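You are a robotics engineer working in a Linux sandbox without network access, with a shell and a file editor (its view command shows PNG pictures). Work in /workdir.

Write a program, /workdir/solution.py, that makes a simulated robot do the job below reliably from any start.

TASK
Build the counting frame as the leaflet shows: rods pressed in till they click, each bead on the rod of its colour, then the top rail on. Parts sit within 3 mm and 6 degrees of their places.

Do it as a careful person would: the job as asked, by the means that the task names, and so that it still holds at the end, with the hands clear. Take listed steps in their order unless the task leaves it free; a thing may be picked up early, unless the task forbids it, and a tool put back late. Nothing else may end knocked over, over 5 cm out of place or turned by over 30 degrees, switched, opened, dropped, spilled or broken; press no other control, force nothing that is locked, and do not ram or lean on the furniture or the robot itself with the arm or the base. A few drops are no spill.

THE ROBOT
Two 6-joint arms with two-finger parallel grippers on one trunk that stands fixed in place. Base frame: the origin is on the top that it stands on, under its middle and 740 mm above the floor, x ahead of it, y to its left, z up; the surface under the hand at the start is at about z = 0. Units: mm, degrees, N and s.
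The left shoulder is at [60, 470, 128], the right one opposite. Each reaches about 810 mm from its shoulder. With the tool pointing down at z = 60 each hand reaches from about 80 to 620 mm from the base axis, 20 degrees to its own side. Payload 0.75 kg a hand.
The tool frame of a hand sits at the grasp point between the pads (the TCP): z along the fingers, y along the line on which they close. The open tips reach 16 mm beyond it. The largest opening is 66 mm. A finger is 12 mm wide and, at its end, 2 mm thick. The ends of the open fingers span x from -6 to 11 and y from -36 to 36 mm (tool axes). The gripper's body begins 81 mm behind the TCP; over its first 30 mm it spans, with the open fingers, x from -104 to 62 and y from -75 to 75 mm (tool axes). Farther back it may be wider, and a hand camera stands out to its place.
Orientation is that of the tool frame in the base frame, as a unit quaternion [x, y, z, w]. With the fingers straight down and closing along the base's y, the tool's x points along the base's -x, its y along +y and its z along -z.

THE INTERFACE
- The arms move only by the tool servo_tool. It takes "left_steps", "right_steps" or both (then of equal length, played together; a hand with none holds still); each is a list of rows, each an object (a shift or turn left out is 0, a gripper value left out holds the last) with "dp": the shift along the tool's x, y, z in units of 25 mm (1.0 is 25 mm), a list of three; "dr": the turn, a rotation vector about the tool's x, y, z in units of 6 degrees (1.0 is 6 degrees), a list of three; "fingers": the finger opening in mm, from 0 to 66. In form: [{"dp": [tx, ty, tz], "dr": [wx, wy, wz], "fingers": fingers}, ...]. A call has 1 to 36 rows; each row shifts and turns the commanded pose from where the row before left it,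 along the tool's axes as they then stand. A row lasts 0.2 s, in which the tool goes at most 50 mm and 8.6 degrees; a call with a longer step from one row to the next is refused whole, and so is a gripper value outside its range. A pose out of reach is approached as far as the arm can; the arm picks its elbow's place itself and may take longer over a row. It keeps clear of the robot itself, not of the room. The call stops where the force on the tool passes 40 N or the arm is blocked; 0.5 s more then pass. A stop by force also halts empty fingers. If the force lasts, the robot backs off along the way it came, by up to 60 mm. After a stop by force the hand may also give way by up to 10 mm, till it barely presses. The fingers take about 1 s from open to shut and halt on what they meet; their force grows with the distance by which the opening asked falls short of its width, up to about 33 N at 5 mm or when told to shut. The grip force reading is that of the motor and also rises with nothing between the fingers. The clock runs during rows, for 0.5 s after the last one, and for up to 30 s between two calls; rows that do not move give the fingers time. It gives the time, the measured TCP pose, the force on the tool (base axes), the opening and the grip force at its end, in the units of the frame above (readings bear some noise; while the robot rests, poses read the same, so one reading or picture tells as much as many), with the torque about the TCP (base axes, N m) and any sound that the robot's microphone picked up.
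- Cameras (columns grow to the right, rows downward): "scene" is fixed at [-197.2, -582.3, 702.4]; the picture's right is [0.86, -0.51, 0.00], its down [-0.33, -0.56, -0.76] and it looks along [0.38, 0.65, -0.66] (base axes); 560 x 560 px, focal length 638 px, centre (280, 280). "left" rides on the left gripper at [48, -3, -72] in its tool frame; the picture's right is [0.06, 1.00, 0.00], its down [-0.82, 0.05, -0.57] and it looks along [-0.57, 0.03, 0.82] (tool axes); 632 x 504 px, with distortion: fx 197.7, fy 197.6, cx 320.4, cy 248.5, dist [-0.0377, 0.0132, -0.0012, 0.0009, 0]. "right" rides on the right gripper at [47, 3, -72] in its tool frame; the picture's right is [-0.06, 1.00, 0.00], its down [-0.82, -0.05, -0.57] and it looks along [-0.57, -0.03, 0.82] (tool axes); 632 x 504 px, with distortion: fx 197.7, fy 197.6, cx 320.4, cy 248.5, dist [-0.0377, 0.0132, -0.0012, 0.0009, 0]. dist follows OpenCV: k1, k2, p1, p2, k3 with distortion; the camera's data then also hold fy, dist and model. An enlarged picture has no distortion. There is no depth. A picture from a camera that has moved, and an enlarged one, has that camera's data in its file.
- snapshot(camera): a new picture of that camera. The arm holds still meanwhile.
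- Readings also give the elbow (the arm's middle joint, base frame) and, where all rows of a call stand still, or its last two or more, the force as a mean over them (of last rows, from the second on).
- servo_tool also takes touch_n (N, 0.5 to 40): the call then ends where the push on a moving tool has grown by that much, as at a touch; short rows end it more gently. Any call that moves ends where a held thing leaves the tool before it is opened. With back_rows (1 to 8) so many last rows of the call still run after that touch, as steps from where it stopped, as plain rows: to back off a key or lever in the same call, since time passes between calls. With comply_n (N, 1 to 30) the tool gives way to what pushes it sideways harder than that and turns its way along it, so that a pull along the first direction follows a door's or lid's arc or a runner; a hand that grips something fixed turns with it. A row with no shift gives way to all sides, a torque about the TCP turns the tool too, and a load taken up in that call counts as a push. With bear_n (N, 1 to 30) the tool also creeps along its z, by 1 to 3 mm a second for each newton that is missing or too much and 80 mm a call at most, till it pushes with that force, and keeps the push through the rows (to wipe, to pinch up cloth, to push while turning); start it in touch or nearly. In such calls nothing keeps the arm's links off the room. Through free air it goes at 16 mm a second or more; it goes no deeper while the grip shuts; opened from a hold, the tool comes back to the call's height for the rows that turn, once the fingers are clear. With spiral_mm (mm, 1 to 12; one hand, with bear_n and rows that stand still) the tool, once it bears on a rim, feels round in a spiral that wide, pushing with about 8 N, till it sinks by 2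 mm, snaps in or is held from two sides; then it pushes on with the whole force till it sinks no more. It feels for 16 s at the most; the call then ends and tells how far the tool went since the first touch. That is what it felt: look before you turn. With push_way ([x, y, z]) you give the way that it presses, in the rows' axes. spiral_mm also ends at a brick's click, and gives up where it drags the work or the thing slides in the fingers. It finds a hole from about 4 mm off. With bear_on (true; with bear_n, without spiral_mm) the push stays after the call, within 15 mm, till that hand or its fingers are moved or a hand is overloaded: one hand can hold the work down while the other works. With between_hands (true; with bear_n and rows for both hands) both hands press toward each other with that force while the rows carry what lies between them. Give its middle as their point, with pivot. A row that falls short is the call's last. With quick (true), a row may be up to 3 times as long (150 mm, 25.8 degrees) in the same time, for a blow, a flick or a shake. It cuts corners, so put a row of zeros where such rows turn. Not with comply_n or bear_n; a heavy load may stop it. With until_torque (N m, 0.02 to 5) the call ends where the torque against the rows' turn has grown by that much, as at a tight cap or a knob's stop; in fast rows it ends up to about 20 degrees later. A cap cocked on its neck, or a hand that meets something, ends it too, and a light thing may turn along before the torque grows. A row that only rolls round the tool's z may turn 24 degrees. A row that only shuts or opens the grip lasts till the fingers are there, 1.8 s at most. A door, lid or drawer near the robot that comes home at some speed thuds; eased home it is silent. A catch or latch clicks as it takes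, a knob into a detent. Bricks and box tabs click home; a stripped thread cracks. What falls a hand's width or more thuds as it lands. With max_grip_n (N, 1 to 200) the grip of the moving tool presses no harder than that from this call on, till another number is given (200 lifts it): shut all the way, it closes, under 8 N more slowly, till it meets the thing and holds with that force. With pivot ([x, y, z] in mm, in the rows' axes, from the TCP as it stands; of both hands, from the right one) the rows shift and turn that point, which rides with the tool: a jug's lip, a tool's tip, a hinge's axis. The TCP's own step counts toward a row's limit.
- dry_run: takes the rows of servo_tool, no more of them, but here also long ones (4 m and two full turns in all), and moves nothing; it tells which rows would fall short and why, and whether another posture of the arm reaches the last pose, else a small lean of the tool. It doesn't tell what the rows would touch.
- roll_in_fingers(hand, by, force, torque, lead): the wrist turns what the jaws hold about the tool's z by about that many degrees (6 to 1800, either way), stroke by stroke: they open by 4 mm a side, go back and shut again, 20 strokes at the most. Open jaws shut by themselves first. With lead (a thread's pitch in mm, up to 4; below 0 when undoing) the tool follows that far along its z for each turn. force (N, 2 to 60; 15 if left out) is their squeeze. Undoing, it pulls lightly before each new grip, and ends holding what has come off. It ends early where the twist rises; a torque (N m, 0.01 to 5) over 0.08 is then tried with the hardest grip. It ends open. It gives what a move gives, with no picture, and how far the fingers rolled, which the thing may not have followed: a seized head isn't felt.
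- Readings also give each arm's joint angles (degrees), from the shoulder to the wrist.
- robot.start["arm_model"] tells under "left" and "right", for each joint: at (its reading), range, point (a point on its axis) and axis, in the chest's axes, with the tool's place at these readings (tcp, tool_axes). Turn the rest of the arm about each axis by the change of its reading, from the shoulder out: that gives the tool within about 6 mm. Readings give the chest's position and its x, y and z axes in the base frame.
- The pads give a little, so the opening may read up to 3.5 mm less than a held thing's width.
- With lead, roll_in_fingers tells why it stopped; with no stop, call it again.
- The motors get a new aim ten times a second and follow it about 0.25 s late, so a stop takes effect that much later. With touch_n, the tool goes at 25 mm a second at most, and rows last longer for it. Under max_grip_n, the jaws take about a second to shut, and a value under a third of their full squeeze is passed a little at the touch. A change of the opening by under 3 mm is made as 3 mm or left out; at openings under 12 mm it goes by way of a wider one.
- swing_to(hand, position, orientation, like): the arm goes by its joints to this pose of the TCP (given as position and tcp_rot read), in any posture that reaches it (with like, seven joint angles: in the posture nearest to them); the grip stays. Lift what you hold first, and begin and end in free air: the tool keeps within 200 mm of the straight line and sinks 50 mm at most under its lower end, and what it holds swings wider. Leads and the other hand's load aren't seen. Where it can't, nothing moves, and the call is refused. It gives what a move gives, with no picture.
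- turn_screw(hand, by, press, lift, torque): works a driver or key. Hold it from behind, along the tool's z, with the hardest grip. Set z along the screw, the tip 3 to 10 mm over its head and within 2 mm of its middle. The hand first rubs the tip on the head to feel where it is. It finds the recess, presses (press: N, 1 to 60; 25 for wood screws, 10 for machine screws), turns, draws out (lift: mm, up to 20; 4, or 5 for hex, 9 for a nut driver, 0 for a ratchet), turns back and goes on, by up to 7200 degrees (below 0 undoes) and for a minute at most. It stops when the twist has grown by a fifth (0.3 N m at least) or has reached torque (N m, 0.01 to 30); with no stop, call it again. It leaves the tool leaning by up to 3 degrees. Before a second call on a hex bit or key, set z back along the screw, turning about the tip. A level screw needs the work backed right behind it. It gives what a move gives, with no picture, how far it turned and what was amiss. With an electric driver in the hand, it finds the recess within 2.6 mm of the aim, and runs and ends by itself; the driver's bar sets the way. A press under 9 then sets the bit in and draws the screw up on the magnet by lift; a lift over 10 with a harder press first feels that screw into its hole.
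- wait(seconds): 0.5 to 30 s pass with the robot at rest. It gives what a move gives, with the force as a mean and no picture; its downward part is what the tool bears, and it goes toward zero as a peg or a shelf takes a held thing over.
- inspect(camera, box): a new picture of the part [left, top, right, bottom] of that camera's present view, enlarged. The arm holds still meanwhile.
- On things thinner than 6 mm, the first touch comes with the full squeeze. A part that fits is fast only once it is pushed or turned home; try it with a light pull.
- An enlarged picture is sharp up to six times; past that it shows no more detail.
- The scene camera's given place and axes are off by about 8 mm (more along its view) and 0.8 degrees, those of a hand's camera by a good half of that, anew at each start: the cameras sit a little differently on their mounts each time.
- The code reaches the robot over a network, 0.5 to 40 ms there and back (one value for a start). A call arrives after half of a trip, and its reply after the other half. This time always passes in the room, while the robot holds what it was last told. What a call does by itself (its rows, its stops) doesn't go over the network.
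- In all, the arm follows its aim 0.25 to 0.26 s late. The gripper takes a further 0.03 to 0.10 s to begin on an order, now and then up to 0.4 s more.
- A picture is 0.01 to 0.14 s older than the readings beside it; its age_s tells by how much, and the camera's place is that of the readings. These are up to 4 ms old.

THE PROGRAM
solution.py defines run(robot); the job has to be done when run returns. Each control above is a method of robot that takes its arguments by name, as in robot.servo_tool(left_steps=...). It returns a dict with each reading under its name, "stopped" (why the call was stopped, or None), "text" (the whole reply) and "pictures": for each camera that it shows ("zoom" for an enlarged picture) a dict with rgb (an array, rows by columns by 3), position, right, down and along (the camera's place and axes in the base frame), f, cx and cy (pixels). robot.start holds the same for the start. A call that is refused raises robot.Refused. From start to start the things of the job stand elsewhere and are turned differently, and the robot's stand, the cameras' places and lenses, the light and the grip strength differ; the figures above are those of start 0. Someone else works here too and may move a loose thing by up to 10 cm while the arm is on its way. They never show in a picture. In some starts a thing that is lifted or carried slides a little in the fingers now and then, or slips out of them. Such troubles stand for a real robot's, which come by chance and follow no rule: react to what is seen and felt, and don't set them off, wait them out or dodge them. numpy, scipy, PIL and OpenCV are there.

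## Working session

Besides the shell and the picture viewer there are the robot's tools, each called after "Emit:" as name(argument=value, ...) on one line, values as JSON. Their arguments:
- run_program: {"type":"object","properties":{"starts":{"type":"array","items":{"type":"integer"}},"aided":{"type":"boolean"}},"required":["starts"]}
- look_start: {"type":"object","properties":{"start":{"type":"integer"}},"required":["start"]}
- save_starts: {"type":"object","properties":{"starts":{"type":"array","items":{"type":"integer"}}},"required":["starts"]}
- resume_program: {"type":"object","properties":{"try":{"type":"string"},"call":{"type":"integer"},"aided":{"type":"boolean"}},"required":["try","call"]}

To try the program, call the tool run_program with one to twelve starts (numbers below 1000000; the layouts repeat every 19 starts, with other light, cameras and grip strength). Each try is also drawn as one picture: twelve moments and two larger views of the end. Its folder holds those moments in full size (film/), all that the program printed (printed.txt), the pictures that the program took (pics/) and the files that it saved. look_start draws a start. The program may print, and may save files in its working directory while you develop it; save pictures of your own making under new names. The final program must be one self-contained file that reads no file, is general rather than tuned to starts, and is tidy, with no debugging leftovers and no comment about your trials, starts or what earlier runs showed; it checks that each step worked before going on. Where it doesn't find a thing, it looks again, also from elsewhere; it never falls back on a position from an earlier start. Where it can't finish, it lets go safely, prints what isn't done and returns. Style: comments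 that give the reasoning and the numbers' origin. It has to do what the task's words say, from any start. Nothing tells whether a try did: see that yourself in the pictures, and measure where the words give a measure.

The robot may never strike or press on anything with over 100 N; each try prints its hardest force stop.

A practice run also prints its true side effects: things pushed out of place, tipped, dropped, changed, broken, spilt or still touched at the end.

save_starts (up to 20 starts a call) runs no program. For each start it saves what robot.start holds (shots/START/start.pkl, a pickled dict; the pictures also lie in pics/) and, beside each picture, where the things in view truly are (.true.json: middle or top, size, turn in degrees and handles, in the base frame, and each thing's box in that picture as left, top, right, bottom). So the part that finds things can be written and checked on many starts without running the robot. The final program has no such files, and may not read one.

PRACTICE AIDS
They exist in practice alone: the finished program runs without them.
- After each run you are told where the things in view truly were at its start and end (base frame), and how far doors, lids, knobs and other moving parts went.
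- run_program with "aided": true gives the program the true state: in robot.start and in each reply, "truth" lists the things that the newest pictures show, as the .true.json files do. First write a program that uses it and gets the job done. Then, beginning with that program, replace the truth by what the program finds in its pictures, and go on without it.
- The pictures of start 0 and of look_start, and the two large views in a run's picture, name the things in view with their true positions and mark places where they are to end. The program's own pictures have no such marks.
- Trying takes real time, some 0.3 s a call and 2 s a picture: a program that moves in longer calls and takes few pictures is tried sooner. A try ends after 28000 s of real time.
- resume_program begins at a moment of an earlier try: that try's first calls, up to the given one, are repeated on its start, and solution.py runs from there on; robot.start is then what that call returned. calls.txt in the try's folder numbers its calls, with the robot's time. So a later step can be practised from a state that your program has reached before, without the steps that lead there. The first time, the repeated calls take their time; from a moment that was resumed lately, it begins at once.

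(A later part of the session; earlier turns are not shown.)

View /workdir/v/a.png

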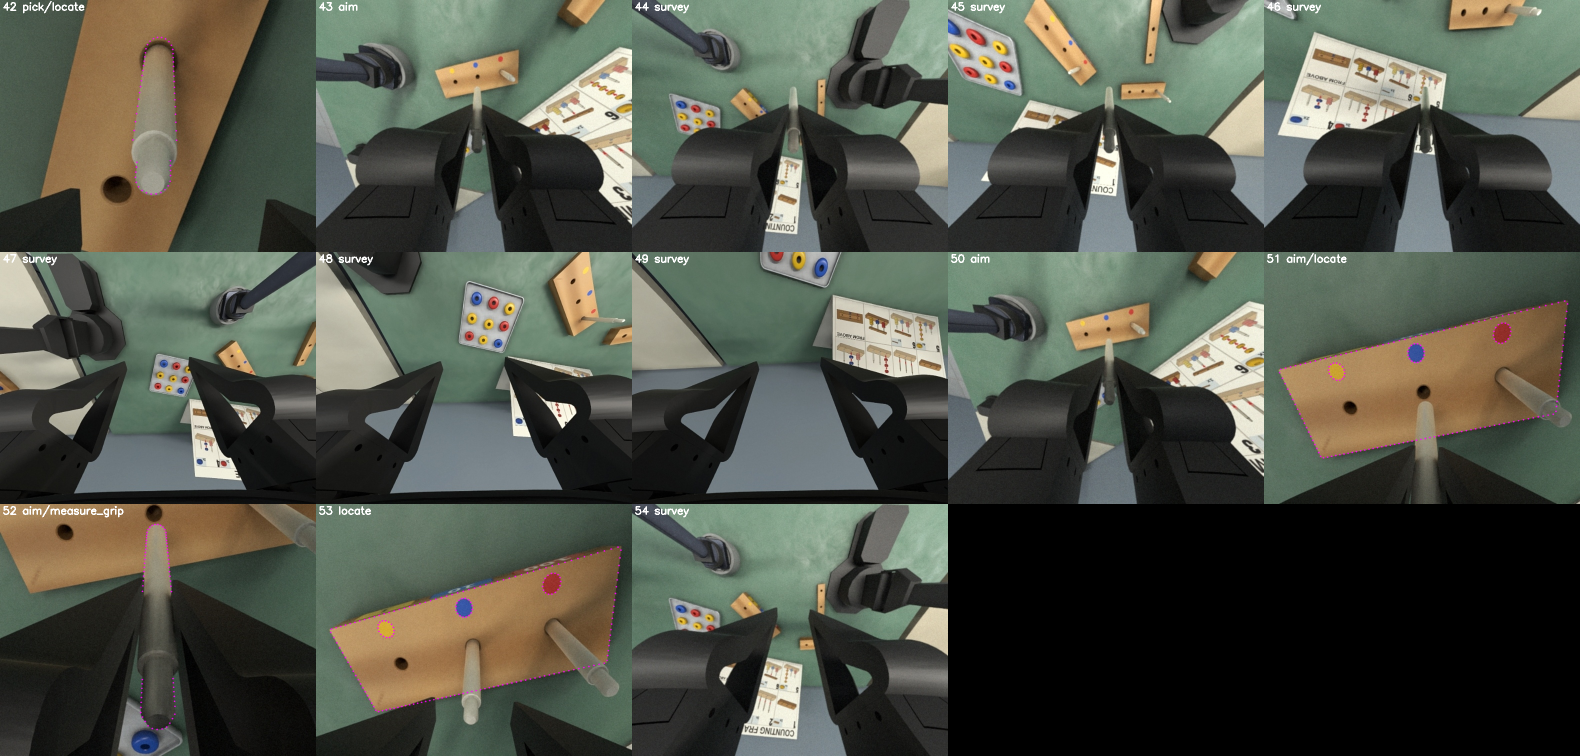

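```bash
cd /workdir && wc -l src/*.py dev/*.py && cat src/10_geom.py src/20_arm.py
```

```text
    91 src/10_geom.py
   252 src/20_arm.py
   209 src/30_vision.py
   140 src/40_parts.py
    71 src/45_find.py
    59 src/50_room.py
   136 src/60_hand.py
    82 src/70_calibrate.py
   100 src/75_plan.py
   245 src/80_job.py
    34 dev/a1.py
    23 dev/a2.py
    23 dev/a3.py
    17 dev/a4.py
    25 dev/a5.py
    48 dev/aid.py
    18 dev/c1.py
    51 dev/e1.py
    28 dev/e10.py
    33 dev/e11.py
     8 dev/e12.py
    34 dev/e2.py
    34 dev/e3.py
    31 dev/e4.py
    30 dev/e5.py
    21 dev/e6.py
    16 dev/e7.py
    39 dev/e8.py
    36 dev/e9.py
    31 dev/kin.py
    29 dev/lib.py
    35 dev/lib0.py
    62 dev/log.py
     7 dev/m1.py
    17 dev/mp.py
    16 dev/t1.py
    10 dev/t10.py
    36 dev/t11.py
    13 dev/t12.py
    11 dev/t13.py
    10 dev/t14.py
    19 dev/t15.py
     5 dev/t16.py
    43 dev/t2.py
    15 dev/t3.py
    10 dev/t4.py
    29 dev/t5.py
     6 dev/t6.py
    19 dev/t7.py
    16 dev/t8.py
    24 dev/t9.py
    74 dev/vis0.py
  2471 total
import cv2
import numpy as np
from scipy.ndimage import gaussian_filter1d
from scipy.optimize import least_squares
from scipy.spatial.transform import Rotation

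# ------------------------------------------------------------------ geometry
# Lengths are in mm and angles in degrees; a pose is a 4 x 4 matrix.

UP = np.array([0.0, 0.0, 1.0])


def pose(rot=None, pos=(0, 0, 0)):
    rot = np.eye(3) if rot is None else np.asarray(rot)
    pos = np.asarray(pos, float)
    out = np.zeros(np.broadcast_shapes(rot.shape[:-2], pos.shape[:-1]) + (4, 4))
    out[..., :3, :3], out[..., :3, 3], out[..., 3, 3] = rot, pos, 1
    return out


def inv(m):
    return np.linalg.inv(m)


def apply(m, points):
    return np.asarray(points, float) @ m[:3, :3].T + m[:3, 3]


def turn(vec):
    """Rotation matrix (or a stack of them) of a rotation vector."""
    return Rotation.from_rotvec(vec, degrees=True).as_matrix()


def turn_of(rot):
    return Rotation.from_matrix(rot).as_rotvec(degrees=True)


def nudge(x):
    """Pose of a small shift x[:3] and turn x[3:]."""
    return pose(turn(x[3:]), x[:3])


def flat(x, y, yaw, z=0.0):
    """Pose of a thing that stands level."""
    return pose(turn(UP * yaw), (x, y, z))


def shifted(m, by):
    return pose(pos=by) @ m


def yaw_of(m):
    return np.degrees(np.arctan2(m[1, 0], m[0, 0]))


def unit(v):
    return v / (np.linalg.norm(v, axis=-1, keepdims=True) + 1e-12)


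def wrap(angle):
    return (angle + 180) % 360 - 180


def angle_about(axis, u, v):
    """Signed turn about axis that takes u to v."""
    along = (u @ axis) * (v @ axis)
    return np.degrees(np.arctan2(np.cross(u, v) @ axis, np.sum(u * v, -1) - along))


def angle_between(u, v):
    return np.degrees(np.arccos(np.clip(np.sum(unit(u) * unit(v), -1), -1, 1)))


def downward(heading, lean=0.0):
    """Tool axes with the fingers down and the camera looking toward heading;
    with lean, the fingers point that far toward heading as well."""
    return turn(UP * heading) @ turn([0, -lean, 0]) @ np.diag([-1.0, 1.0, -1.0])


def between(a, b, step=25.0, swing=7.0):
    """Poses along the straight way from a (left out) to b."""
    vec = turn_of(a[:3, :3].T @ b[:3, :3])
    way = b[:3, 3] - a[:3, 3]
    count = int(max(np.linalg.norm(way) / step, np.linalg.norm(vec) / swing)) + 1
    share = np.arange(1, count + 1)[:, None] / count
    return pose(a[:3, :3] @ turn(share * vec), a[:3, 3] + share * way)


class Trouble(Exception):
    """A step did not work; the caller may look again and retry."""


# ------------------------------------------------------------------ the arms

JOINTS = [0, 1, 3, 4, 5, 6]   # the third of the seven readings has no range
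FINE = [0, 1, 4]              # waist, shoulder and wrist make the fine moves; the elbow has too much play
STIFFNESS = np.array([800, 4600, 4000, 1500, 1500, 200])   # N mm per degree, measured by pressing


class Chain:
    """Kinematics of one arm, from robot.start["arm_model"]."""

    def __init__(self, start, side):
        model = start["arm_model"][side]
        chest = pose(Rotation.from_matrix(np.array(start["chest axes"]).T).as_matrix(),
                     start["chest position"])
        self.at = np.array(model["at"])[JOINTS]
        self.limits = np.array(model["range"])[JOINTS]
        self.points = apply(chest, np.array(model["point"])[JOINTS])
        self.axes = unit(np.array(model["axis"])[JOINTS] @ chest[:3, :3].T)
        self.home = chest @ pose(Rotation.from_matrix(np.array(model["tool_axes"]).T).as_matrix(),
                                 model["tcp"])
        self.shoulder = self.points[1]

    def spin(self, joint, angle):
        return turn(np.multiply.outer(angle - self.at[joint], self.axes[joint]))

    def forward(self, q):
        m = np.eye(4)
        for j, point in enumerate(self.points):
            rot = self.spin(j, np.asarray(q)[..., j])
            m = m @ pose(rot, point - rot @ point)
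        return m @ self.home

    def forearm(self, q):
        """Points from the elbow to the wrist, for a stack of joint angles."""
        shoulder, elbow, wrist = self.points[[1, 2, 4]]
        upper = self.spin(0, q[:, 0]) @ self.spin(1, q[:, 1])
        along = upper @ self.spin(2, q[:, 2]) @ (wrist - elbow)
        return (shoulder + upper @ (elbow - shoulder))[:, None] + np.linspace(0, 1, 9)[:, None] * along[:, None]

    def inverse(self, tool):
        """Joint angles for a pose or a stack of poses, elbow up and wrist bent
        down as at the start. The three wrist axes meet in one point, so that
        point fixes the first three joints. Out of reach, the elbow comes out
        straight, which in_range refuses."""
        tools = tool.reshape(-1, 4, 4)
        shoulder, elbow, wrist = self.points[[1, 2, 4]]
        upper, fore = np.linalg.norm(elbow - shoulder), np.linalg.norm(wrist - elbow)
        goal = (tools @ np.append(apply(inv(self.home), wrist), 1))[:, :3] - shoulder

        def inner_angle(span):
            return np.degrees(np.arccos(np.clip(
                (upper ** 2 + fore ** 2 - span ** 2) / (2 * upper * fore), -1, 1)))

        q = np.tile(self.at, (len(tools), 1))
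        q[:, 0] += angle_about(self.axes[0], wrist - shoulder, goal)
        q[:, 2] += inner_angle(np.linalg.norm(wrist - shoulder)) - inner_angle(np.linalg.norm(goal, axis=1))
        folded = elbow - shoulder + self.spin(2, q[:, 2]) @ (wrist - elbow)
        q[:, 1] += angle_about(self.axes[1], folded, np.einsum("nji,nj->ni", self.spin(0, q[:, 0]), goal))
        arm = self.spin(0, q[:, 0]) @ self.spin(1, q[:, 1]) @ self.spin(2, q[:, 2])
        rest = arm.transpose(0, 2, 1) @ tools[:, :3, :3]
        home_x, _, home_z = self.home[:3, :3].T
        q[:, 3] += angle_about(self.axes[3], home_z, rest[:, :, 2])
        q[:, 4] += angle_between(wrist - elbow, rest[:, :, 2]) - angle_between(wrist - elbow, home_z)
        rest = (self.spin(3, q[:, 3]) @ self.spin(4, q[:, 4])).transpose(0, 2, 1) @ rest
        q[:, 5] += angle_about(self.axes[5], home_x, rest[:, :, 0])
        return wrap(q).reshape(tool.shape[:-2] + (6,))

    def in_range(self, q, spare=0):
        """The joints keep 3 degrees, their play, from their ends, and elbow and
        wrist stay bent, away from their singular postures. Plans keep some degrees spare."""
        inside = np.all((q > self.limits[:, 0] + 3 + spare) & (q < self.limits[:, 1] - 3 - spare), -1)
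        return inside & (q[..., 2] > 10 + 3 * spare) & (q[..., 4] > 10 + 2 * spare)

    def jacobian(self, q, point=(0, 0, 0)):
        """Shift of a point of the tool and turn of the tool per degree of each joint."""
        now, moved = self.forward(q), self.forward(q + 0.01 * np.eye(6))
        shift = (moved @ np.append(point, 1))[:, :3] - apply(now, point)
        return np.hstack([shift, turn_of(moved[:, :3, :3] @ now[:3, :3].T)]).T / 0.01


class Arm:
    """One arm: its readings, its true pose, and moves that allow for its play."""

    def __init__(self, robot, side):
        self.robot, self.side = robot, side
        self.sign = 1 if side == "left" else -1
        self.chain = Chain(robot.start, side)
        self.zero = np.zeros(6)       # true minus read joint angles, set by calibrate
        self.stand = np.eye(4)        # how far the arm's foot is from its drawn place, likewise
        self.read(robot.start)
        camera = robot.start["pictures"][side]
        axes = Rotation.from_matrix(np.array([camera[k] for k in ("right", "down", "along")]).T)
        self.mount = inv(self.chain.home) @ pose(axes.as_matrix(), camera["position"])
        self.command, self.in_step = self.q.copy(), False
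        self.clicked = False          # whether the last lowering ended in a click

    def read(self, reply):
        """Joint readings come in steps of 0.1 degrees, which is 0.9 mm at the
        hand; the TCP reading (0.1 mm) refines them."""
        self.reply = reply
        q = np.array(reply[self.side + "_joint angles"])[JOINTS]
        now = self.chain.forward(q)
        rot = Rotation.from_quat(reply[self.side + "_tcp_rot"]).as_matrix()
        miss = np.r_[reply[self.side + "_position"] - now[:3, 3], turn_of(rot @ now[:3, :3].T)]
        weight = 1 / np.array([0.1, 0.1, 0.1, 0.05, 0.05, 0.05])
        system = np.vstack([self.chain.jacobian(q) * weight[:, None], np.eye(6) / 0.04])
        self.q = q + np.linalg.lstsq(system, np.r_[miss * weight, np.zeros(6)], rcond=None)[0]
        self.width = reply[self.side + "_width"]
        self.force = np.array(reply[self.side + "_contact_force"])

    def tool_at(self, q):
        return self.stand @ self.chain.forward(q + self.zero)

    @property
    def tool(self):
        return self.tool_at(self.q)

    def joints_for(self, tool):
        return self.chain.inverse(inv(self.stand) @ tool) - self.zero

    def reaches(self, tool):
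        return self.chain.in_range(self.joints_for(tool), 4)

    def send(self, commands, fingers=None, rest=0, **options):
        """Play joint commands as rows, one row each unless it would be too long."""
        last, rows = self.chain.forward(self.command), []
        for goal in self.chain.forward(np.array(commands)):
            for nxt in between(last, goal, step=45, swing=8.4):
                change = inv(last) @ nxt
                rows.append({"dp": (change[:3, 3] / 25).tolist(),
                             "dr": (turn_of(change[:3, :3]) / 6).tolist()})
                last = nxt
        if fingers is not None:
            rows[0]["fingers"] = float(fingers)
        rows += [{}] * rest
        for first in range(0, len(rows), 36):
            reply = self.robot.servo_tool(**{self.side + "_steps": rows[first:first + 36]}, **options)
            self.read(reply)
            if reply["stopped"] or "out of reach" in reply["text"]:
                # The robot has put its command back to about where the tool is.
                self.command, self.in_step = self.q.copy(), False
                return False
        self.command = np.array(commands[-1])
        return True

    def lag(self, q):
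        """How far friction keeps each joint behind its command while its angle
        falls (row 0) or grows (row 1). The shoulder also sags, the more the
        farther out the elbow and the hand are."""
        shoulder, elbow = self.chain.points[1:3]
        outward = self.chain.spin(0, q[0]) @ np.cross(self.chain.axes[1], UP)
        upper = self.chain.spin(0, q[0]) @ self.chain.spin(1, q[1]) @ (elbow - shoulder)
        load = (0.85 * upper + 1.3 * (self.chain.forward(q)[:3, 3] - shoulder)) @ outward / 100
        return np.array([[-0.15, -0.6 - 0.22 * load, -0.72, -0.17, -0.2, -0.15],
                         [0.15, 0.4 - 0.085 * load, -0.03, 0.1, 0.2, 0.15]])

    def get_in_step(self):
        """Rows are relative to a command that is never read out, and its tally
        here drifts; swing_to sets it outright. Midway in the play, nothing moves."""
        self.command = self.q + self.lag(self.q).mean(0)
        goal = self.chain.forward(self.command)
        self.read(self.robot.swing_to(hand=self.side, position=goal[:3, 3].tolist(),
                                      orientation=Rotation.from_matrix(goal[:3, :3]).as_quat().tolist()))
        self.in_step = True

    def follow(self, path, **options):
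        """Go through joint angles, each joint commanded ahead by its lag. A
        joint that is already in place keeps its command and so stays put."""
        reached, command, commands = self.q, self.command, []
        for q in path:
            moves = np.abs(q - reached) > 0.06
            command = np.where(moves, q + np.where(q > reached, *self.lag(q)[::-1]), command)
            reached = np.where(moves, q, reached)
            commands.append(command)
        return self.send(commands, **options)

    def trim(self, goal, point=(0, 0, 0), within=0.5, high=1.2):
        """Bring a point of the tool to where the goal pose puts it. A joint that
        slips comes to rest about a mm off at random, so waist (sideways), shoulder
        (height) and wrist (in and out) are each asked again only while they are off."""
        for n in range(16):
            miss = apply(goal, point) - apply(self.tool, point)
            levers = self.chain.jacobian(self.q + self.zero, point)[:3, FINE]
            change = np.linalg.solve(levers, miss)
            # The shoulder's share is let be while the height is good, so the others make up for it.
            if abs(miss[2]) < high:
                change = np.insert(np.linalg.solve(levers[:2, [0, 2]], miss[:2]), 1, 0)
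            off = np.abs(change) * np.linalg.norm(levers, axis=0) > within * (1 + n / 16)
            if not off.any():
                return True
            way = np.sign(change)
            asked = self.q[FINE] + change + np.where(way > 0, *self.lag(self.q)[::-1, FINE])
            # One that hasn't answered yet is asked a little harder.
            asked = way * np.maximum(way * asked, way * self.command[FINE] + 0.07)
            command = self.q + self.lag(self.q).mean(0)   # midway in their play, the others don't creep
            command[FINE] = np.where(off, asked, command[FINE])
            if not self.send([command]):
                break
        return False

    def move(self, goal, step=25.0, **options):
        """Straight move of the tool to a true pose."""
        path = self.joints_for(between(self.tool, goal, step))
        return self.follow(path, **options)

    def lifted(self, goal, point, height):
        """The pose from which lower() arrives at the goal: a point of the tool
        straight above its place there, the elbow already as it will be."""
        q = self.joints_for(goal)
        for _ in range(3):
            miss = apply(goal, point) + UP * height - apply(self.tool_at(q), point)
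            q[FINE] += np.linalg.solve(self.chain.jacobian(q + self.zero, point)[:3, FINE], miss)
        return self.tool_at(q)

    def lower(self, goal, point, force, short=0.0):
        """Lower a point of the tool in short steps to where the goal pose puts it
        (or that far short of it), but end at a click or when it presses with this force.
        Gives the height that is lacking.

        The force reading carries too much friction to tell a light touch; how far
        the shoulder stays behind tells it better. The other joints are commanded
        ahead by what that force bends them, so that the push is straight."""
        target, asked, pressing, self.clicked = apply(goal, point) + UP * short, self.q[1], 0.0, False
        for _ in range(40):
            miss = target - apply(self.tool, point)
            if miss[2] > -0.7 or self.clicked or pressing > force:
                break
            levers = self.chain.jacobian(self.q + self.zero, point)[:3]
            bend = -levers[2] * np.degrees(1) / STIFFNESS   # degrees per N
            step = max(0.3, 3 * bend[1])
            miss[2] = max(miss[2], step * levers[2, 1])
            change = np.zeros(6)
            change[FINE] = np.linalg.solve(levers[:, FINE], miss)
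            lag = self.lag(self.q)
            off = np.abs(change) * np.linalg.norm(levers, axis=0) > 0.7
            command = self.q + np.where(off, change + np.where(change > 0, *lag[::-1]), lag.mean(0))
            command += max(0.0, pressing) * bend
            asked += step
            command[1] = asked + lag[1, 1]
            went = self.send([command])
            pressing = (asked - self.q[1]) / bend[1] if went else np.inf
            self.clicked = any(sound in self.reply["text"] for sound in ("snap", "click"))
        return (apply(self.tool, point) - target)[2]

    def relax(self):
        """Stop pressing, without moving."""
        self.send([self.q + self.lag(self.q).mean(0)])

    def grip(self, opening, rest=1, **options):
        return self.send([self.command], fingers=opening, rest=rest, **options)
```

```bash
cd /workdir && cat src/30_vision.py src/40_parts.py
```

```text
# -------------------------------------------------------------------- vision

# Hue (degrees), least and most saturation, least brightness of what is looked
# for, after the picture is balanced so that the mat has the colour MAT_RGB.
MAT_RGB = np.array([0.40, 0.50, 0.425])
COLOURS = {"mat": (85, 175, 0.10, 0.55, 0.2), "wood": (16, 40, 0.36, 0.76, 0.16),
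           "red": (-15, 14, 0.55, 1.0, 0.25), "blue": (200, 250, 0.50, 1.0, 0.22),
           "yellow": (41, 62, 0.62, 1.0, 0.30), "paper": (0, 360, 0.0, 0.20, 0.62),
           "grey": (0, 360, 0.0, 0.09, 0.3)}


def white_balance(rgb):
    """Channel gains that give the mat, the only green thing, its usual colour."""
    rgb = cv2.blur(rgb.astype(np.float32) / 255, (5, 5))
    hue, saturation, value = cv2.split(cv2.cvtColor(rgb, cv2.COLOR_RGB2HSV))
    green = (hue > 85) & (hue < 175) & (saturation > 0.1) & (value > 0.15)
    return MAT_RGB / np.median(rgb[green], 0)


class Picture:
    """A picture together with the true pose of the camera that took it."""

    def __init__(self, data, camera, gains):
        self.camera = camera
        self.focal = np.array([data["f"], data.get("fy", data["f"])])
        self.centre = np.array([data["cx"], data["cy"]]) - 0.5   # pixel middles are whole numbers here
        self.lens = np.array(data.get("dist", np.zeros(5)))
        self.rgb = (data["rgb"] * gains / 255).astype(np.float32)
        self.size = np.array(self.rgb.shape[1::-1])
        self.light = self.rgb ** 2.2   # blur shifts an edge unless it is sought in linear light
        self.hsv = cv2.cvtColor(cv2.GaussianBlur(self.rgb, (0, 0), 0.8), cv2.COLOR_RGB2HSV)

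    def through_lens(self, x, y):
        k1, k2, p1, p2, k3 = self.lens
        r2 = x * x + y * y
        gain = 1 + r2 * (k1 + r2 * (k2 + r2 * k3))
        return np.stack([x * gain + 2 * p1 * x * y + p2 * (r2 + 2 * x * x),
                         y * gain + p1 * (r2 + 2 * y * y) + 2 * p2 * x * y], -1) * self.focal + self.centre

    def pixel(self, points):
        """Where points lie in the picture; what is behind the camera lands outside it."""
        p = apply(inv(self.camera), points)
        depth = np.maximum(p[..., 2], 0.4 * np.hypot(p[..., 0], p[..., 1]) + 1e-6)
        return self.through_lens(p[..., 0] / depth, p[..., 1] / depth)

    def on_level(self, pixels, z):
        """Where the lines of sight of pixels meet the height z."""
        ray = (pixels - self.centre) / self.focal
        for _ in range(8):
            ray += (pixels - self.through_lens(ray[..., 0], ray[..., 1])) / self.focal
        ray = np.insert(ray, 2, 1, -1) @ self.camera[:3, :3].T
        return self.camera[:3, 3] + ray * (z - self.camera[2, 3]) / np.minimum(ray[..., 2:], -1e-3)

    def shows(self, pixels):
        return np.all((pixels > 4) & (pixels < self.size - 5), -1)

    def mask(self, colour):
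        low, high, weak, strong, dark = COLOURS[colour]
        hue, saturation, value = cv2.split(self.hsv)
        return ((hue - low) % 360 <= high - low) & (saturation >= weak) & (saturation <= strong) & (value > dark)

    def share(self, colour, points):
        """Share of the points that show this colour."""
        if len(points) == 0:
            return 0.0
        return float(np.mean(sample(self.mask(colour).astype(np.float32), self.pixel(points)[None])))

    def edges(self, points, tangents, reach):
        """Seek the edge across each outline point, within reach (mm). Gives its
        pixel, the direction of the search and whether there is an edge."""
        middle = self.pixel(points)
        along = unit(self.pixel(points + 0.2 * tangents) - middle)
        across = along @ np.array([[0.0, 1.0], [-1.0, 0.0]])
        span = max(1.5, reach * self.scale(points))
        steps = np.arange(-span - 3, span + 3.01, 0.25)
        line = middle[:, None] + steps[:, None] * across[:, None]
        profile = sum(sample(self.light, line + k * along[:, None]) for k in (-1.5, 0, 1.5)) / 3
        slope = np.linalg.norm(gaussian_filter1d(profile, 3.5, axis=1, order=1), axis=2)
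        peaks = (slope >= np.roll(slope, 1, 1)) & (slope > np.roll(slope, -1, 1)) & (np.abs(steps) <= span)
        # The root keeps a strong edge nearby from outweighing a fair one in the right place.
        best = np.argmax(peaks * np.sqrt(slope) * np.exp(-0.7 * (steps / span) ** 2), 1)
        rows = np.arange(len(best))
        before, peak, after = (slope[rows, best + k] for k in (-1, 0, 1))
        offset = steps[best] + 0.125 * np.clip((before - after) / (before - 2 * peak + after - 1e-12), -1, 1)
        grain = 0.0002 + 0.007 * profile[rows, best].mean(1) ** 0.55   # twice the slope that grain makes
        found = peaks[rows, best] & (peak > grain) & self.shows(middle)
        return middle + offset[:, None] * across, across, found

    def scale(self, points):
        """Pixels per mm at these points."""
        return self.focal[0] / max(20.0, np.median(apply(inv(self.camera), points)[:, 2]))


def sample(image, pixels):
    return cv2.remap(image, pixels.astype(np.float32), None, cv2.INTER_LINEAR, borderMode=cv2.BORDER_CONSTANT)


def ring(centre, radius, count=16):
    """Points and tangents of a level circle."""
    angle = np.arange(count) * 2 * np.pi / count
    out = np.stack([np.cos(angle), np.sin(angle), 0 * angle], 1)
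    return np.asarray(centre, float) + radius * out, np.cross(UP, out)


def stroke(a, b, spacing=4.0):
    """Points and tangents of a straight edge."""
    a, b = np.asarray(a, float), np.asarray(b, float)
    count = max(2, int(np.linalg.norm(b - a) / spacing))
    return a + (np.arange(count)[:, None] + 0.5) / count * (b - a), np.tile(unit(b - a), (count, 1))


def silhouette(profile, eye, spacing):
    """Points and tangents of the outline of a convex turned body, seen from eye.
    profile lists its radii and heights."""
    cloud = np.vstack([ring((0, 0, z), radius, 72)[0] for radius, z in profile])
    sight = unit(cloud.mean(0) - eye)
    plane = np.linalg.svd(sight[None])[2][1:]
    rays = cloud - eye
    hull = cloud[cv2.convexHull((rays @ plane.T / (rays @ sight)[:, None] * 1000).astype(np.float32),
                                returnPoints=False)[:, 0]]
    hull = np.vstack([hull, hull[:1]])
    # Spread the points evenly as the eye sees them.
    way = np.r_[0, np.cumsum(np.linalg.norm(np.diff(hull @ plane.T, axis=0), axis=1))]
    steps = np.arange(spacing / 2, way[-1] - 0.3, spacing)
    before, points, after = (np.stack([np.interp(steps + k, way, hull[:, i]) for i in range(3)], 1)
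                             for k in (-0.3, 0, 0.3))
    return points, unit(after - before)


def joined(parts):
    return tuple(np.vstack(column) for column in zip(*parts))


class Fit:
    """Pose of a thing, found by laying its outline on the edges in a picture.

    outline(eye) gives points and tangents in the thing's own frame. slack says
    how far it may be shifted and turned (about pivot) from the guess; reach,
    how far the first edges are sought."""

    def __init__(self, picture, outline, guess, slack, reach=4.0, pivot=(0, 0, 0)):
        x, slack, pivot = np.zeros(6), np.asarray(slack, float), pose(pos=pivot)
        self.pose, self.support, self.doubt = guess, 0.0, slack

        def moved(x):
            return guess @ pivot @ nudge(x) @ inv(pivot)

        for span in (reach, reach, reach / 2, reach / 4, 0.6):
            points, tangents = outline(apply(inv(self.pose), picture.camera[:3, 3]))
            placed = apply(self.pose, points)
            seen, across, found = picture.edges(placed, tangents @ self.pose[:3, :3].T, span)
            if found.sum() < 8:
                return
            noise = max(0.4, span * picture.scale(placed) / 4)
            # Neighbouring points err alike, so that all of them count as about 25.
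            weight = np.sqrt(min(1.0, 25 / found.sum()))

            def misses(x):
                off = picture.pixel(apply(moved(x), points[found])) - seen[found]
                return np.sum(off * across[found], 1) / noise

            def cost(x):
                miss = misses(x)
                return np.r_[weight * np.sign(miss) * np.sqrt(np.log1p(miss ** 2)), x / slack]

            result = least_squares(cost, x, x_scale=slack, max_nfev=15)
            x = result.x
            self.pose = moved(x)
        self.hits = np.zeros(len(points), bool)
        self.hits[found] = np.abs(misses(x)) < 2
        self.support = self.hits.mean()
        self.doubt = np.sqrt(np.diag(np.linalg.inv(result.jac.T @ result.jac)))


GRID = 2.0   # mm per cell of the maps below


def ground_map(pictures, colour, heights, middle, span):
    """Map of the table around middle: 1 where a thing of that colour stands,
    -1 on the mat, 0 where that isn't seen. A place belongs to a block only if
    the block shows at both its foot's and its top's height, which takes the
    side faces out."""
    steps = np.arange(-span, span + 1, GRID)
    places = np.stack(np.meshgrid(middle[0] + steps, middle[1] + steps), -1)
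    votes = []
    for picture in pictures:
        signs = picture.mask(colour).astype(np.float32) - picture.mask("mat")
        votes.append(np.min([sample(signs, picture.pixel(np.insert(places, 2, z, -1))) for z in heights], 0))
    return (np.sum(votes, 0) / np.maximum(1, np.sum(np.abs(votes), 0))).astype(np.float32), places


def best_rectangle(ground, places, length, width, yaws=range(0, 180, 3), open_side=False):
    """Score (1 at best) and pose of the rectangle that is fullest inside and
    has the most mat around it. With open_side, what lies on its +y side doesn't count."""
    half = np.hypot(length, width) / 2 // GRID + 8
    cells = np.insert(np.stack(np.meshgrid(*[np.arange(-half, half + 1) * GRID] * 2), -1), 2, 0, -1)
    best = (-1.0, None)
    for yaw in yaws:
        own = cells @ turn(UP * yaw)
        outside = np.maximum(np.abs(own[..., 0]) - length / 2, np.abs(own[..., 1]) - width / 2)
        rim = (outside > 0) & (outside < 12) & ~(open_side & (own[..., 1] > 0))
        full, around = (cv2.filter2D(ground, -1, (part / part.sum()).astype(np.float32),
                                     borderType=cv2.BORDER_CONSTANT) for part in (outside <= 0, rim))
        score = 0.8 * np.minimum(full, -around) + 0.1 * (full - around)
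        cell = np.unravel_index(score.argmax(), score.shape)
        if score[cell] > best[0]:
            best = (float(score[cell]), flat(*places[cell], yaw))
    return best

# ----------------------------------------------------------------- the parts
# Sizes are measured on the parts. A thing's own frame has its origin in the
# middle of its underside, z up and x along its length.

PITCH = 62.0                                 # between the holes of base and rail
ROD_COLOURS = ("red", "blue", "yellow")      # the dots along the base's x
BEADS = {"red": 3, "blue": 2, "yellow": 4}   # in the leaflet's order
PAD = 11.0                                   # the pads pinch about 5 mm behind the fingertips (z = 16)
LEVEL = (20, 20, 1.5, 0.4, 0.4, 8)           # slack of a thing that lies flat; z and tilt allow for the arm


class Shape:
    """What is the same for all parts of a kind. The fingers close along its y."""
    spins = np.arange(0, 360, 15)   # turns about z that leave it the same
    is_round = True
    clear = 40.0                    # this far above their grip, the fingers are free of it

    def grasp(self, lean):
        """The tool's pose in the part's frame."""
        axes = downward(0, lean)
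        return pose(axes, UP * self.grip_height - PAD * axes[:, 2])

    def ways(self, place):
        """All poses in which it stands just as it does in this one."""
        return place @ pose(turn(np.outer(self.spins, UP)))

    @property
    def corners(self):
        return np.array([(x, y, z) for z in (1, 0) for x, y in ((-1, -1), (1, -1), (1, 1), (-1, 1))]
                        ) * self.size * [0.5, 0.5, 1]

    @property
    def cloud(self):
        """Points all over its box."""
        lines = [np.linspace(low, high, 2 + int((high - low) / 12))
                 for low, high in zip(self.corners.min(0), self.corners.max(0))]
        return np.stack(np.meshgrid(*lines), -1).reshape(-1, 3)


class Board(Shape):
    """A wooden block with three holes in a row."""
    spins, is_round = np.array([0, 180]), False
    leans = (0, 10, -10, 20, -20, 30, -30, 40, -40)
    grip_height, opening = 7.0, 44.0

    def __init__(self, name, size, pitch, dots=False):
        self.name, self.size = name, np.array(size, float)
        self.holes = np.array([[k * pitch, 0, size[2]] for k in (-1, 0, 1)])
        self.dots = self.holes - [0, 28, 0] if dots else []
        self.face = self.cloud[self.cloud[:, 2] == size[2]] * (1 - 6 / self.size * [1, 1, 0])

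    def outline(self, eye):
        top = self.corners[:4]
        return joined([stroke(a, b) for a, b in zip(top, np.roll(top, -1, 0))]
                      + [ring(dot, 6) for dot in self.dots])

    def held_outline(self, eye):
        """The ends are at the picture's rim or in the fingers' shade, so the holes count too."""
        return joined([self.outline(eye)] + [ring(hole - UP, 4, 14) for hole in self.holes])

    def seek(self, pictures, middle, span):
        ground = ground_map(pictures, "wood", (1, self.size[2] - 1), middle, span)
        return best_rectangle(*ground, *self.size[:2])

    def shows(self, picture, place, colour):
        """Share of its top, as far as that is in the picture, that has this colour."""
        face = apply(place, self.face)
        return picture.share(colour, face[picture.shows(picture.pixel(face))])

    def fit(self, picture, guess, slack=LEVEL, reach=6.0):
        """None if it isn't there. Its long edges would also fit if it had been
        slid along them, so its ends count too, and no mat may show on it."""
        fit = Fit(picture, self.outline, guess, slack, reach)
        crosswise = np.abs(self.outline(None)[1][:, 1]) > 0.7
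        there = (fit.support > 0.25 and fit.hits[crosswise].sum() >= 5
                 and self.shows(picture, fit.pose, "mat") < 0.05 and self.shows(picture, fit.pose, "wood") > 0.2)
        return fit if there else None


class Rod(Shape):
    name, size = "rod", np.array([10.0, 10.0, 124.0])
    shoulder = 108.0      # above it is the pin, 7 mm thick, that takes the rail
    sunk = 20.0           # how deep it sits in the base (21 in the block)
    grip_height = 82.0    # the fingertips stay well above the base, the palm above the pin
    opening, clear = 30.0, 68.0
    leans = (0, 10, 20, 30, 40, 50, -10, -20, -30, -40, -50)

    def outline(self, eye, hidden=(0, 0)):
        """hidden is a stretch of its length that can't be seen."""
        body = silhouette([(3.8, 0), (5, 2), (5, 107)], eye, 1.5)
        pin = silhouette([(3.5, 108), (3.5, 121.5), (2.3, 124)], eye, 1.0)
        points, tangents = joined([body, pin])
        z = points[:, 2]
        shown = ((z < 105) | (z > 112)) & ~((z >= hidden[0]) & (z < hidden[1]))
        return points[shown], tangents[shown]

    def held_outline(self, eye):
        return self.outline(eye, hidden=(self.grip_height - 10, 105))

    def fit(self, picture, guess, slack=(2, 2, 0.7, 2.5, 2.5, 0.01), reach=4.0):
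        """Of a rod that stands in a hole."""
        fit = Fit(picture, lambda eye: self.outline(eye, hidden=(-1, 24)), guess, slack, reach, UP * self.sunk)
        return fit if fit.support > 0.5 else None


class Bead(Shape):
    name, size = "bead", np.array([34.0, 34.0, 15.0])
    grip_height, opening = 7.5, 46.0
    leans = (0, 10, 20, 30)
    profile = [(10.8 + 6.2 * np.cos(angle), 7.5 + side * (1.3 + 6.2 * np.sin(angle)))
               for angle in np.linspace(0, np.pi / 2, 7) for side in (-1, 1)]

    def outline(self, eye):
        return joined([silhouette(self.profile, eye, 2.0), ring((0, 0, 14), 5.6, 20)])

    held_outline = outline

    def fit(self, picture, guess, slack=(6, 6, 2, 2, 2, 0.01), reach=4.0):
        fit = Fit(picture, self.outline, guess, slack, reach, UP * 7.5)
        return fit if fit.support > 0.5 else None

    def shows(self, picture, place, colour):
        return picture.share(colour, apply(place, ring((0, 0, 14), 11)[0]))


BASE = Board("base", (210, 76, 28), PITCH, dots=True)
BLOCK = Board("rod block", (160, 55, 28), 50)
RAIL = Board("top rail", (170, 26, 14), PITCH)
ROD, BEAD = Rod(), Bead()


class Part:
    """One thing. place is its pose in the room; held, its pose in the tool."""

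    def __init__(self, shape, place, colour=None):
        self.shape, self.place, self.colour, self.held = shape, place, colour, None

    def __str__(self):
        return f"{self.colour} bead" if self.colour else self.shape.name
```

```bash
cd /workdir && cat src/45_find.py src/50_room.py src/60_hand.py
```

```text
# -------------------------------------------------------------- finding things

def levelled(fit, point, z=0.0):
    """The fitted pose without its tilt, kept the same at this point of the thing."""
    place = flat(0, 0, yaw_of(fit.pose), z)
    return shifted(place, (apply(fit.pose, point) - apply(place, point)) * [1, 1, 0])


def dots_seen(picture, base):
    """How many of the base's dots show their own colour."""
    return sum(picture.share(colour, ring(dot, 3, 8)[0])
               for colour, dot in zip(ROD_COLOURS, apply(base, BASE.dots)))


def find_board(pictures, board, middle=(250, 30), span=480):
    """Pose of a board, or None. The base is turned the way that its dots say."""
    score, guess = board.seek(pictures, middle, span)
    if score < 0.4:
        return None
    if board is BASE:
        guess = max(board.ways(guess), key=lambda way: sum(dots_seen(picture, way) for picture in pictures))
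    fits = [fit for picture in pictures if (fit := board.fit(picture, guess))]
    best = max(fits, key=lambda fit: fit.support - fit.doubt[:2].max(), default=None)
    return levelled(best, board.holes[1]) if best and best.support > 0.5 else None


def find_beads(pictures, colour, boards):
    """Poses of the beads of one colour that lie on the mat, in the tray or on
    one of these boards. Their size tells them from the dots and labels on the
    base; their round outline, from the drawings on the leaflet."""
    fits = []
    for picture in pictures:
        _, labels, boxes, _ = cv2.connectedComponentsWithStats(picture.mask(colour).astype(np.uint8))
        for label in np.flatnonzero(boxes[1:, cv2.CC_STAT_AREA] > 40) + 1:
            hull = cv2.convexHull(np.argwhere(labels == label)[:, ::-1].astype(np.float32))[:, 0]
            level = 3.0   # the tray's floor is at 4
            for board in boards:
                top = board.shape.size[2]
                spot = apply(inv(board.place), picture.on_level(hull, top + 7.5).mean(0))
                if np.all(np.abs(spot[:2]) < board.shape.size[:2] / 2):
                    level = top
            middle, sides, _ = cv2.minAreaRect(picture.on_level(hull, level + 7.5)[:, :2].astype(np.float32))
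            if 20 < min(sides) and max(sides) < 46:
                fit = BEAD.fit(picture, flat(*middle, 0, level))
                if fit and fit.support > 0.6 and BEAD.shows(picture, fit.pose, colour) > 0.5:
                    fits.append(fit)
    places = []
    for fit in sorted(fits, key=lambda fit: fit.doubt[:2].max() - fit.support):
        if all(np.linalg.norm(fit.pose[:2, 3] - other[:2, 3]) > 25 for other in places):
            places.append(levelled(fit, UP * 7.5, fit.pose[2, 3]))
    return places


def rod_stands(pictures, foot):
    """Where no rod stands, some picture shows the mat through its place."""
    line = foot[:3, 3] + np.outer(np.arange(45, 100, 4), UP)
    return max(picture.share("mat", line) for picture in pictures) < 0.5


def find_tray(pictures):
    score, place = best_rectangle(*ground_map(pictures, "grey", (11,), (250, -30), 450), 190, 190, range(0, 90, 3))
    return place if score > 0.4 else None


def find_leaflet(pictures):
    """Pose of the middle of the leaflet's front edge, y pointing to its back. It
    faces the robot; the edge is where 420 mm of paper meet the mat."""
    score, place = best_rectangle(*ground_map(pictures, "paper", (0,), (450, 0), 430), 420, 24,
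                                  range(-130, -49, 2), open_side=True)
    return place @ flat(0, -12, 0) if score > 0.3 else None

# ------------------------------------------------------------ what is in the way

def hand_points(opening):
    """Points on the surface of the gripper, in its tool frame. The fingers grow
    from 12 x 2 mm at their tips to 60 x 42 mm at the body."""
    points = []
    for z in np.arange(16, -81, -9.5):
        half, thick = min(30, 6 + 0.34 * (16 - z)), 2 + 0.41 * (16 - z)
        points += [(x, side * (opening / 2 + out), z) for side in (-1, 1) for out in (0, thick / 2, thick)
                   for x in np.linspace(-half, half, 2 + int(half / 6))]
    points += [(x, y, -81) for x in np.linspace(-104, 62, 13) for y in np.linspace(-75, 75, 12)]
    points += [(x, y, -68) for x in (42, 52, 62) for y in (-12, 0, 12)]      # the camera
    points += [(x, y, z) for x in (-110, 0, 62) for y in (-50, 50) for z in (-130, -190)]
    return np.array(points, float)


class Room:
    """Everything that the arms must keep off: fixed boxes, and the parts where they are now."""

    def __init__(self):
        self.boxes, self.parts = {}, []
        self.put("mast foot", np.eye(4), (104, 104, 130), is_round=True)
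        self.put("mast", flat(-130, 0, 0), (300, 70, 900))
        for y in (-470, 470):
            self.put(f"arm's plate {y}", flat(62, y, 0), (206, 206, 7), is_round=True)
            self.put(f"arm's turret {y}", flat(62, y, 0), (128, 128, 160), is_round=True)
            self.put(f"arm's case {y}", flat(-70, y, 0), (140, 104, 65))

    def put(self, name, place, size, is_round=False):
        """place is the middle of the box's underside."""
        self.boxes[name] = (place, np.array(size, float), is_round)

    def put_tray(self, place):
        """Its rim: 190 mm square and 12 mm high."""
        for turns in range(4):
            self.put(f"tray rim {turns}", place @ flat(0, 0, 90 * turns) @ flat(0, 92, 0), (190, 7, 12))

    def put_leaflet(self, edge):
        """It stands like a tent, 265 mm high and 193 mm deep, with the wall right behind it."""
        self.put("leaflet", edge @ pose(turn([-20, 0, 0])) @ flat(0, 40, 0), (440, 80, 285))
        self.put("leaflet's back", edge @ flat(0, 140, 0), (440, 100, 268))
        self.put("wall", flat(edge[0, 3] + 250, 0, 0), (100, 2000, 1000))

    def gap(self, points, skip=None):
        """For each set of points, its least distance from all things (100 at most)."""
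        gap = np.full(len(points), 100.0)
        middles = points.mean(1)
        radius = np.linalg.norm(points - middles[:, None], axis=2).max()
        lying = [(part.place, part.shape.size, part.shape.is_round)
                 for part in self.parts if part.held is None and part is not skip]
        for place, size, is_round in [*self.boxes.values(), *lying]:
            to_box = inv(place @ pose(pos=UP * size[2] / 2))
            near = (np.abs(apply(to_box, middles)) - size / 2).max(1) < radius + gap
            own = np.abs(apply(to_box, points[near]))
            if is_round:
                own[..., :2] = np.linalg.norm(own[..., :2], axis=-1, keepdims=True)
            gap[near] = np.minimum(gap[near], (own - size / 2).max(2).min(1))
        return gap

# ------------------------------------------------------------------ the hands

MARGIN = 15.0     # kept from everything while travelling; the tool trails its path by up to 10 mm
CEILING = 148.0   # above the rods' tops (132): safe even if they have been moved meanwhile


class Hand(Arm):
    """An arm with its camera, that finds its way round the things in the room."""

    def __init__(self, robot, side, room):
        super().__init__(robot, side)
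        self.room, self.drawn_mount = room, self.mount
        view = robot.start["pictures"][side]
        self.gains = white_balance(view["rgb"])
        self.whole = Picture(view, self.mount, self.gains)   # the view, in the tool frame
        self.part = None                                     # what it holds
        self.parking = pose(downward(0), (290, self.sign * 440, 330))

    def look(self, points=None, margin=10.0):
        """A picture; enlarged to these points, if any are given."""
        box = None
        if points is not None:
            own = apply(inv(self.tool), points)
            pixels, rim = self.whole.pixel(own), margin * self.whole.scale(own)
            low, high = pixels.min(0) - rim, pixels.max(0) + rim
            half = self.whole.size / 2 * np.clip(np.max((high - low) / self.whole.size), 1 / 6, 1)
            middle = np.clip((low + high) / 2, half, self.whole.size - half)
            if half[0] < self.whole.size[0] / 3:
                box = np.r_[middle - half, middle + half].round().astype(int).tolist()
        if box:
            data = self.robot.inspect(camera=self.side, box=box)["pictures"]["zoom"]
        else:
            data = self.robot.snapshot(camera=self.side)["pictures"][self.side]
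        return Picture(data, self.tool @ self.mount, self.gains)

    def sees(self, tools, points):
        """Whether all points lie between the picture's upper edge (17 degrees
        behind the tool's z) and the fingertips (25 degrees before it)."""
        ray = np.einsum("nji,nkj->nki", tools[:, :3, :3], points - tools[:, None, :3, 3]) - self.mount[:3, 3]
        ahead, aside = np.degrees(np.arctan2(-ray[..., 0], ray[..., 2])), np.abs(ray[..., 1]) / ray[..., 2]
        return np.all((ahead > -13) & (ahead < 22) & (aside < 0.8), 1)

    def body(self, q, opening=None):
        """Where the gripper's points are, for a stack of joint angles. Without
        an opening: as it is now, with what it holds."""
        points = hand_points(opening or self.width)
        if self.part and not opening:
            points = np.vstack([points, apply(self.part.held, self.part.shape.cloud)])
        tools = self.tool_at(q)
        return points @ tools[:, :3, :3].transpose(0, 2, 1) + tools[:, None, :3, 3]

    def gap(self, q, opening=None, skip=None):
        """Room left round the gripper and the forearm (45 mm in radius)."""
        q = np.reshape(q, (-1, 6))
        forearm = apply(self.stand, self.chain.forearm(q + self.zero))
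        return np.minimum(self.room.gap(self.body(q, opening), skip), self.room.gap(forearm) - 45)

    def height(self, q):
        """Of the lowest point of the hand and its load."""
        return self.body(np.reshape(q, (-1, 6)))[..., 2].min()

    def sweep(self, a, b):
        """Joint angles from a to b, in steps that fit a row."""
        way = self.chain.forward(np.linspace(a, b, 9))
        length = np.linalg.norm(np.diff(way[:, :3, 3], axis=0), axis=1).max() * 8
        swing = np.linalg.norm(turn_of(way[1:, :3, :3] @ way[:-1, :3, :3].transpose(0, 2, 1)), axis=1).max() * 8
        return np.linspace(a, b, int(max(length / 36, swing / 7.5)) + 2)[1:]

    def ways_up(self, q):
        """Straight ways from q up to ever more room, if need be drawn back toward
        the shoulder, where the arm reaches higher; each with what speaks against it."""
        tool, height = self.tool_at(q), self.height(q)
        inward = unit((self.chain.shoulder - tool[:3, 3]) * [1, 1, 0])
        least, lacking = min(MARGIN, self.gap(q)[0] - 1), max(0.0, CEILING + 4 - height)
        ways = [(q[None], 5 * lacking)]
        for rise in {lacking / 2, lacking, lacking + 40, lacking + 90, lacking + 160} - {0}:
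            for back in (0, 50, 100, 170):
                path = self.joints_for(between(tool, shifted(tool, UP * rise + inward * back), 30))
                if self.chain.in_range(path).all() and self.gap(path).min() > least:
                    ways.append((np.vstack([q, path]), rise + back + 5 * max(0.0, lacking - rise)))
                    break
        return ways

    def route(self, goal):
        """Joint angles that lead up and across, and then down to the goal's, without touching anything."""
        ups, downs = self.ways_up(self.q), self.ways_up(goal)
        options = sorted(((up, down, a + b) for up, a in ups for down, b in downs), key=lambda option: option[2])
        for up, down, _ in options:
            across = self.sweep(up[-1], down[-1])
            fine = np.linspace(up[-1], down[-1], 2 * len(across) + 1)
            if self.gap(fine).min() > MARGIN and self.height(fine) > MARGIN:
                return np.vstack([up[1:], across]), down[-2::-1][:len(down) - 1]
        raise Trouble(f"the {self.side} hand finds no free way")

    def go(self, path, **options):
        """Follow a path through free air and come to rest at its end."""
        went = self.follow(path, rest=2, **options)
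        self.check_grip()
        if not went:
            raise Trouble(f"the {self.side} hand was stopped on its way: {self.reply['stopped']}")

    def shift(self, goal, **options):
        """Go straight to a pose nearby."""
        path = self.joints_for(between(self.tool, goal, 12))
        if not self.chain.in_range(path[-1]):
            raise Trouble(f"the {self.side} hand doesn't reach that far")
        if not self.in_step:
            self.get_in_step()
        self.go(path, **options)

    def travel(self, goal, check=None):
        """Go to a pose. check is shown a picture before the hand comes down among the things."""
        if not self.in_step:
            self.get_in_step()
        across, down = self.route(self.joints_for(goal))
        if check and self.height(self.joints_for(goal)) < CEILING and len(down):
            self.go(across)
            check(self.look())
            self.go(down)
        else:
            self.go(np.vstack([across, down]))

    def park(self):
        if np.linalg.norm(self.tool[:3, 3] - self.parking[:3, 3]) > 50:
            self.travel(self.parking)

    def holds(self, shape):
        """The pads give, so the opening reads up to 3.5 mm less than the part's width."""
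        return -3.5 < self.width - shape.size[1] < 1.5

    def check_grip(self):
        if self.part and not self.holds(self.part.shape):
            part, self.part = self.part, None
            self.room.parts.remove(part)
            raise Trouble(f"the {part} slipped out of the fingers")
```

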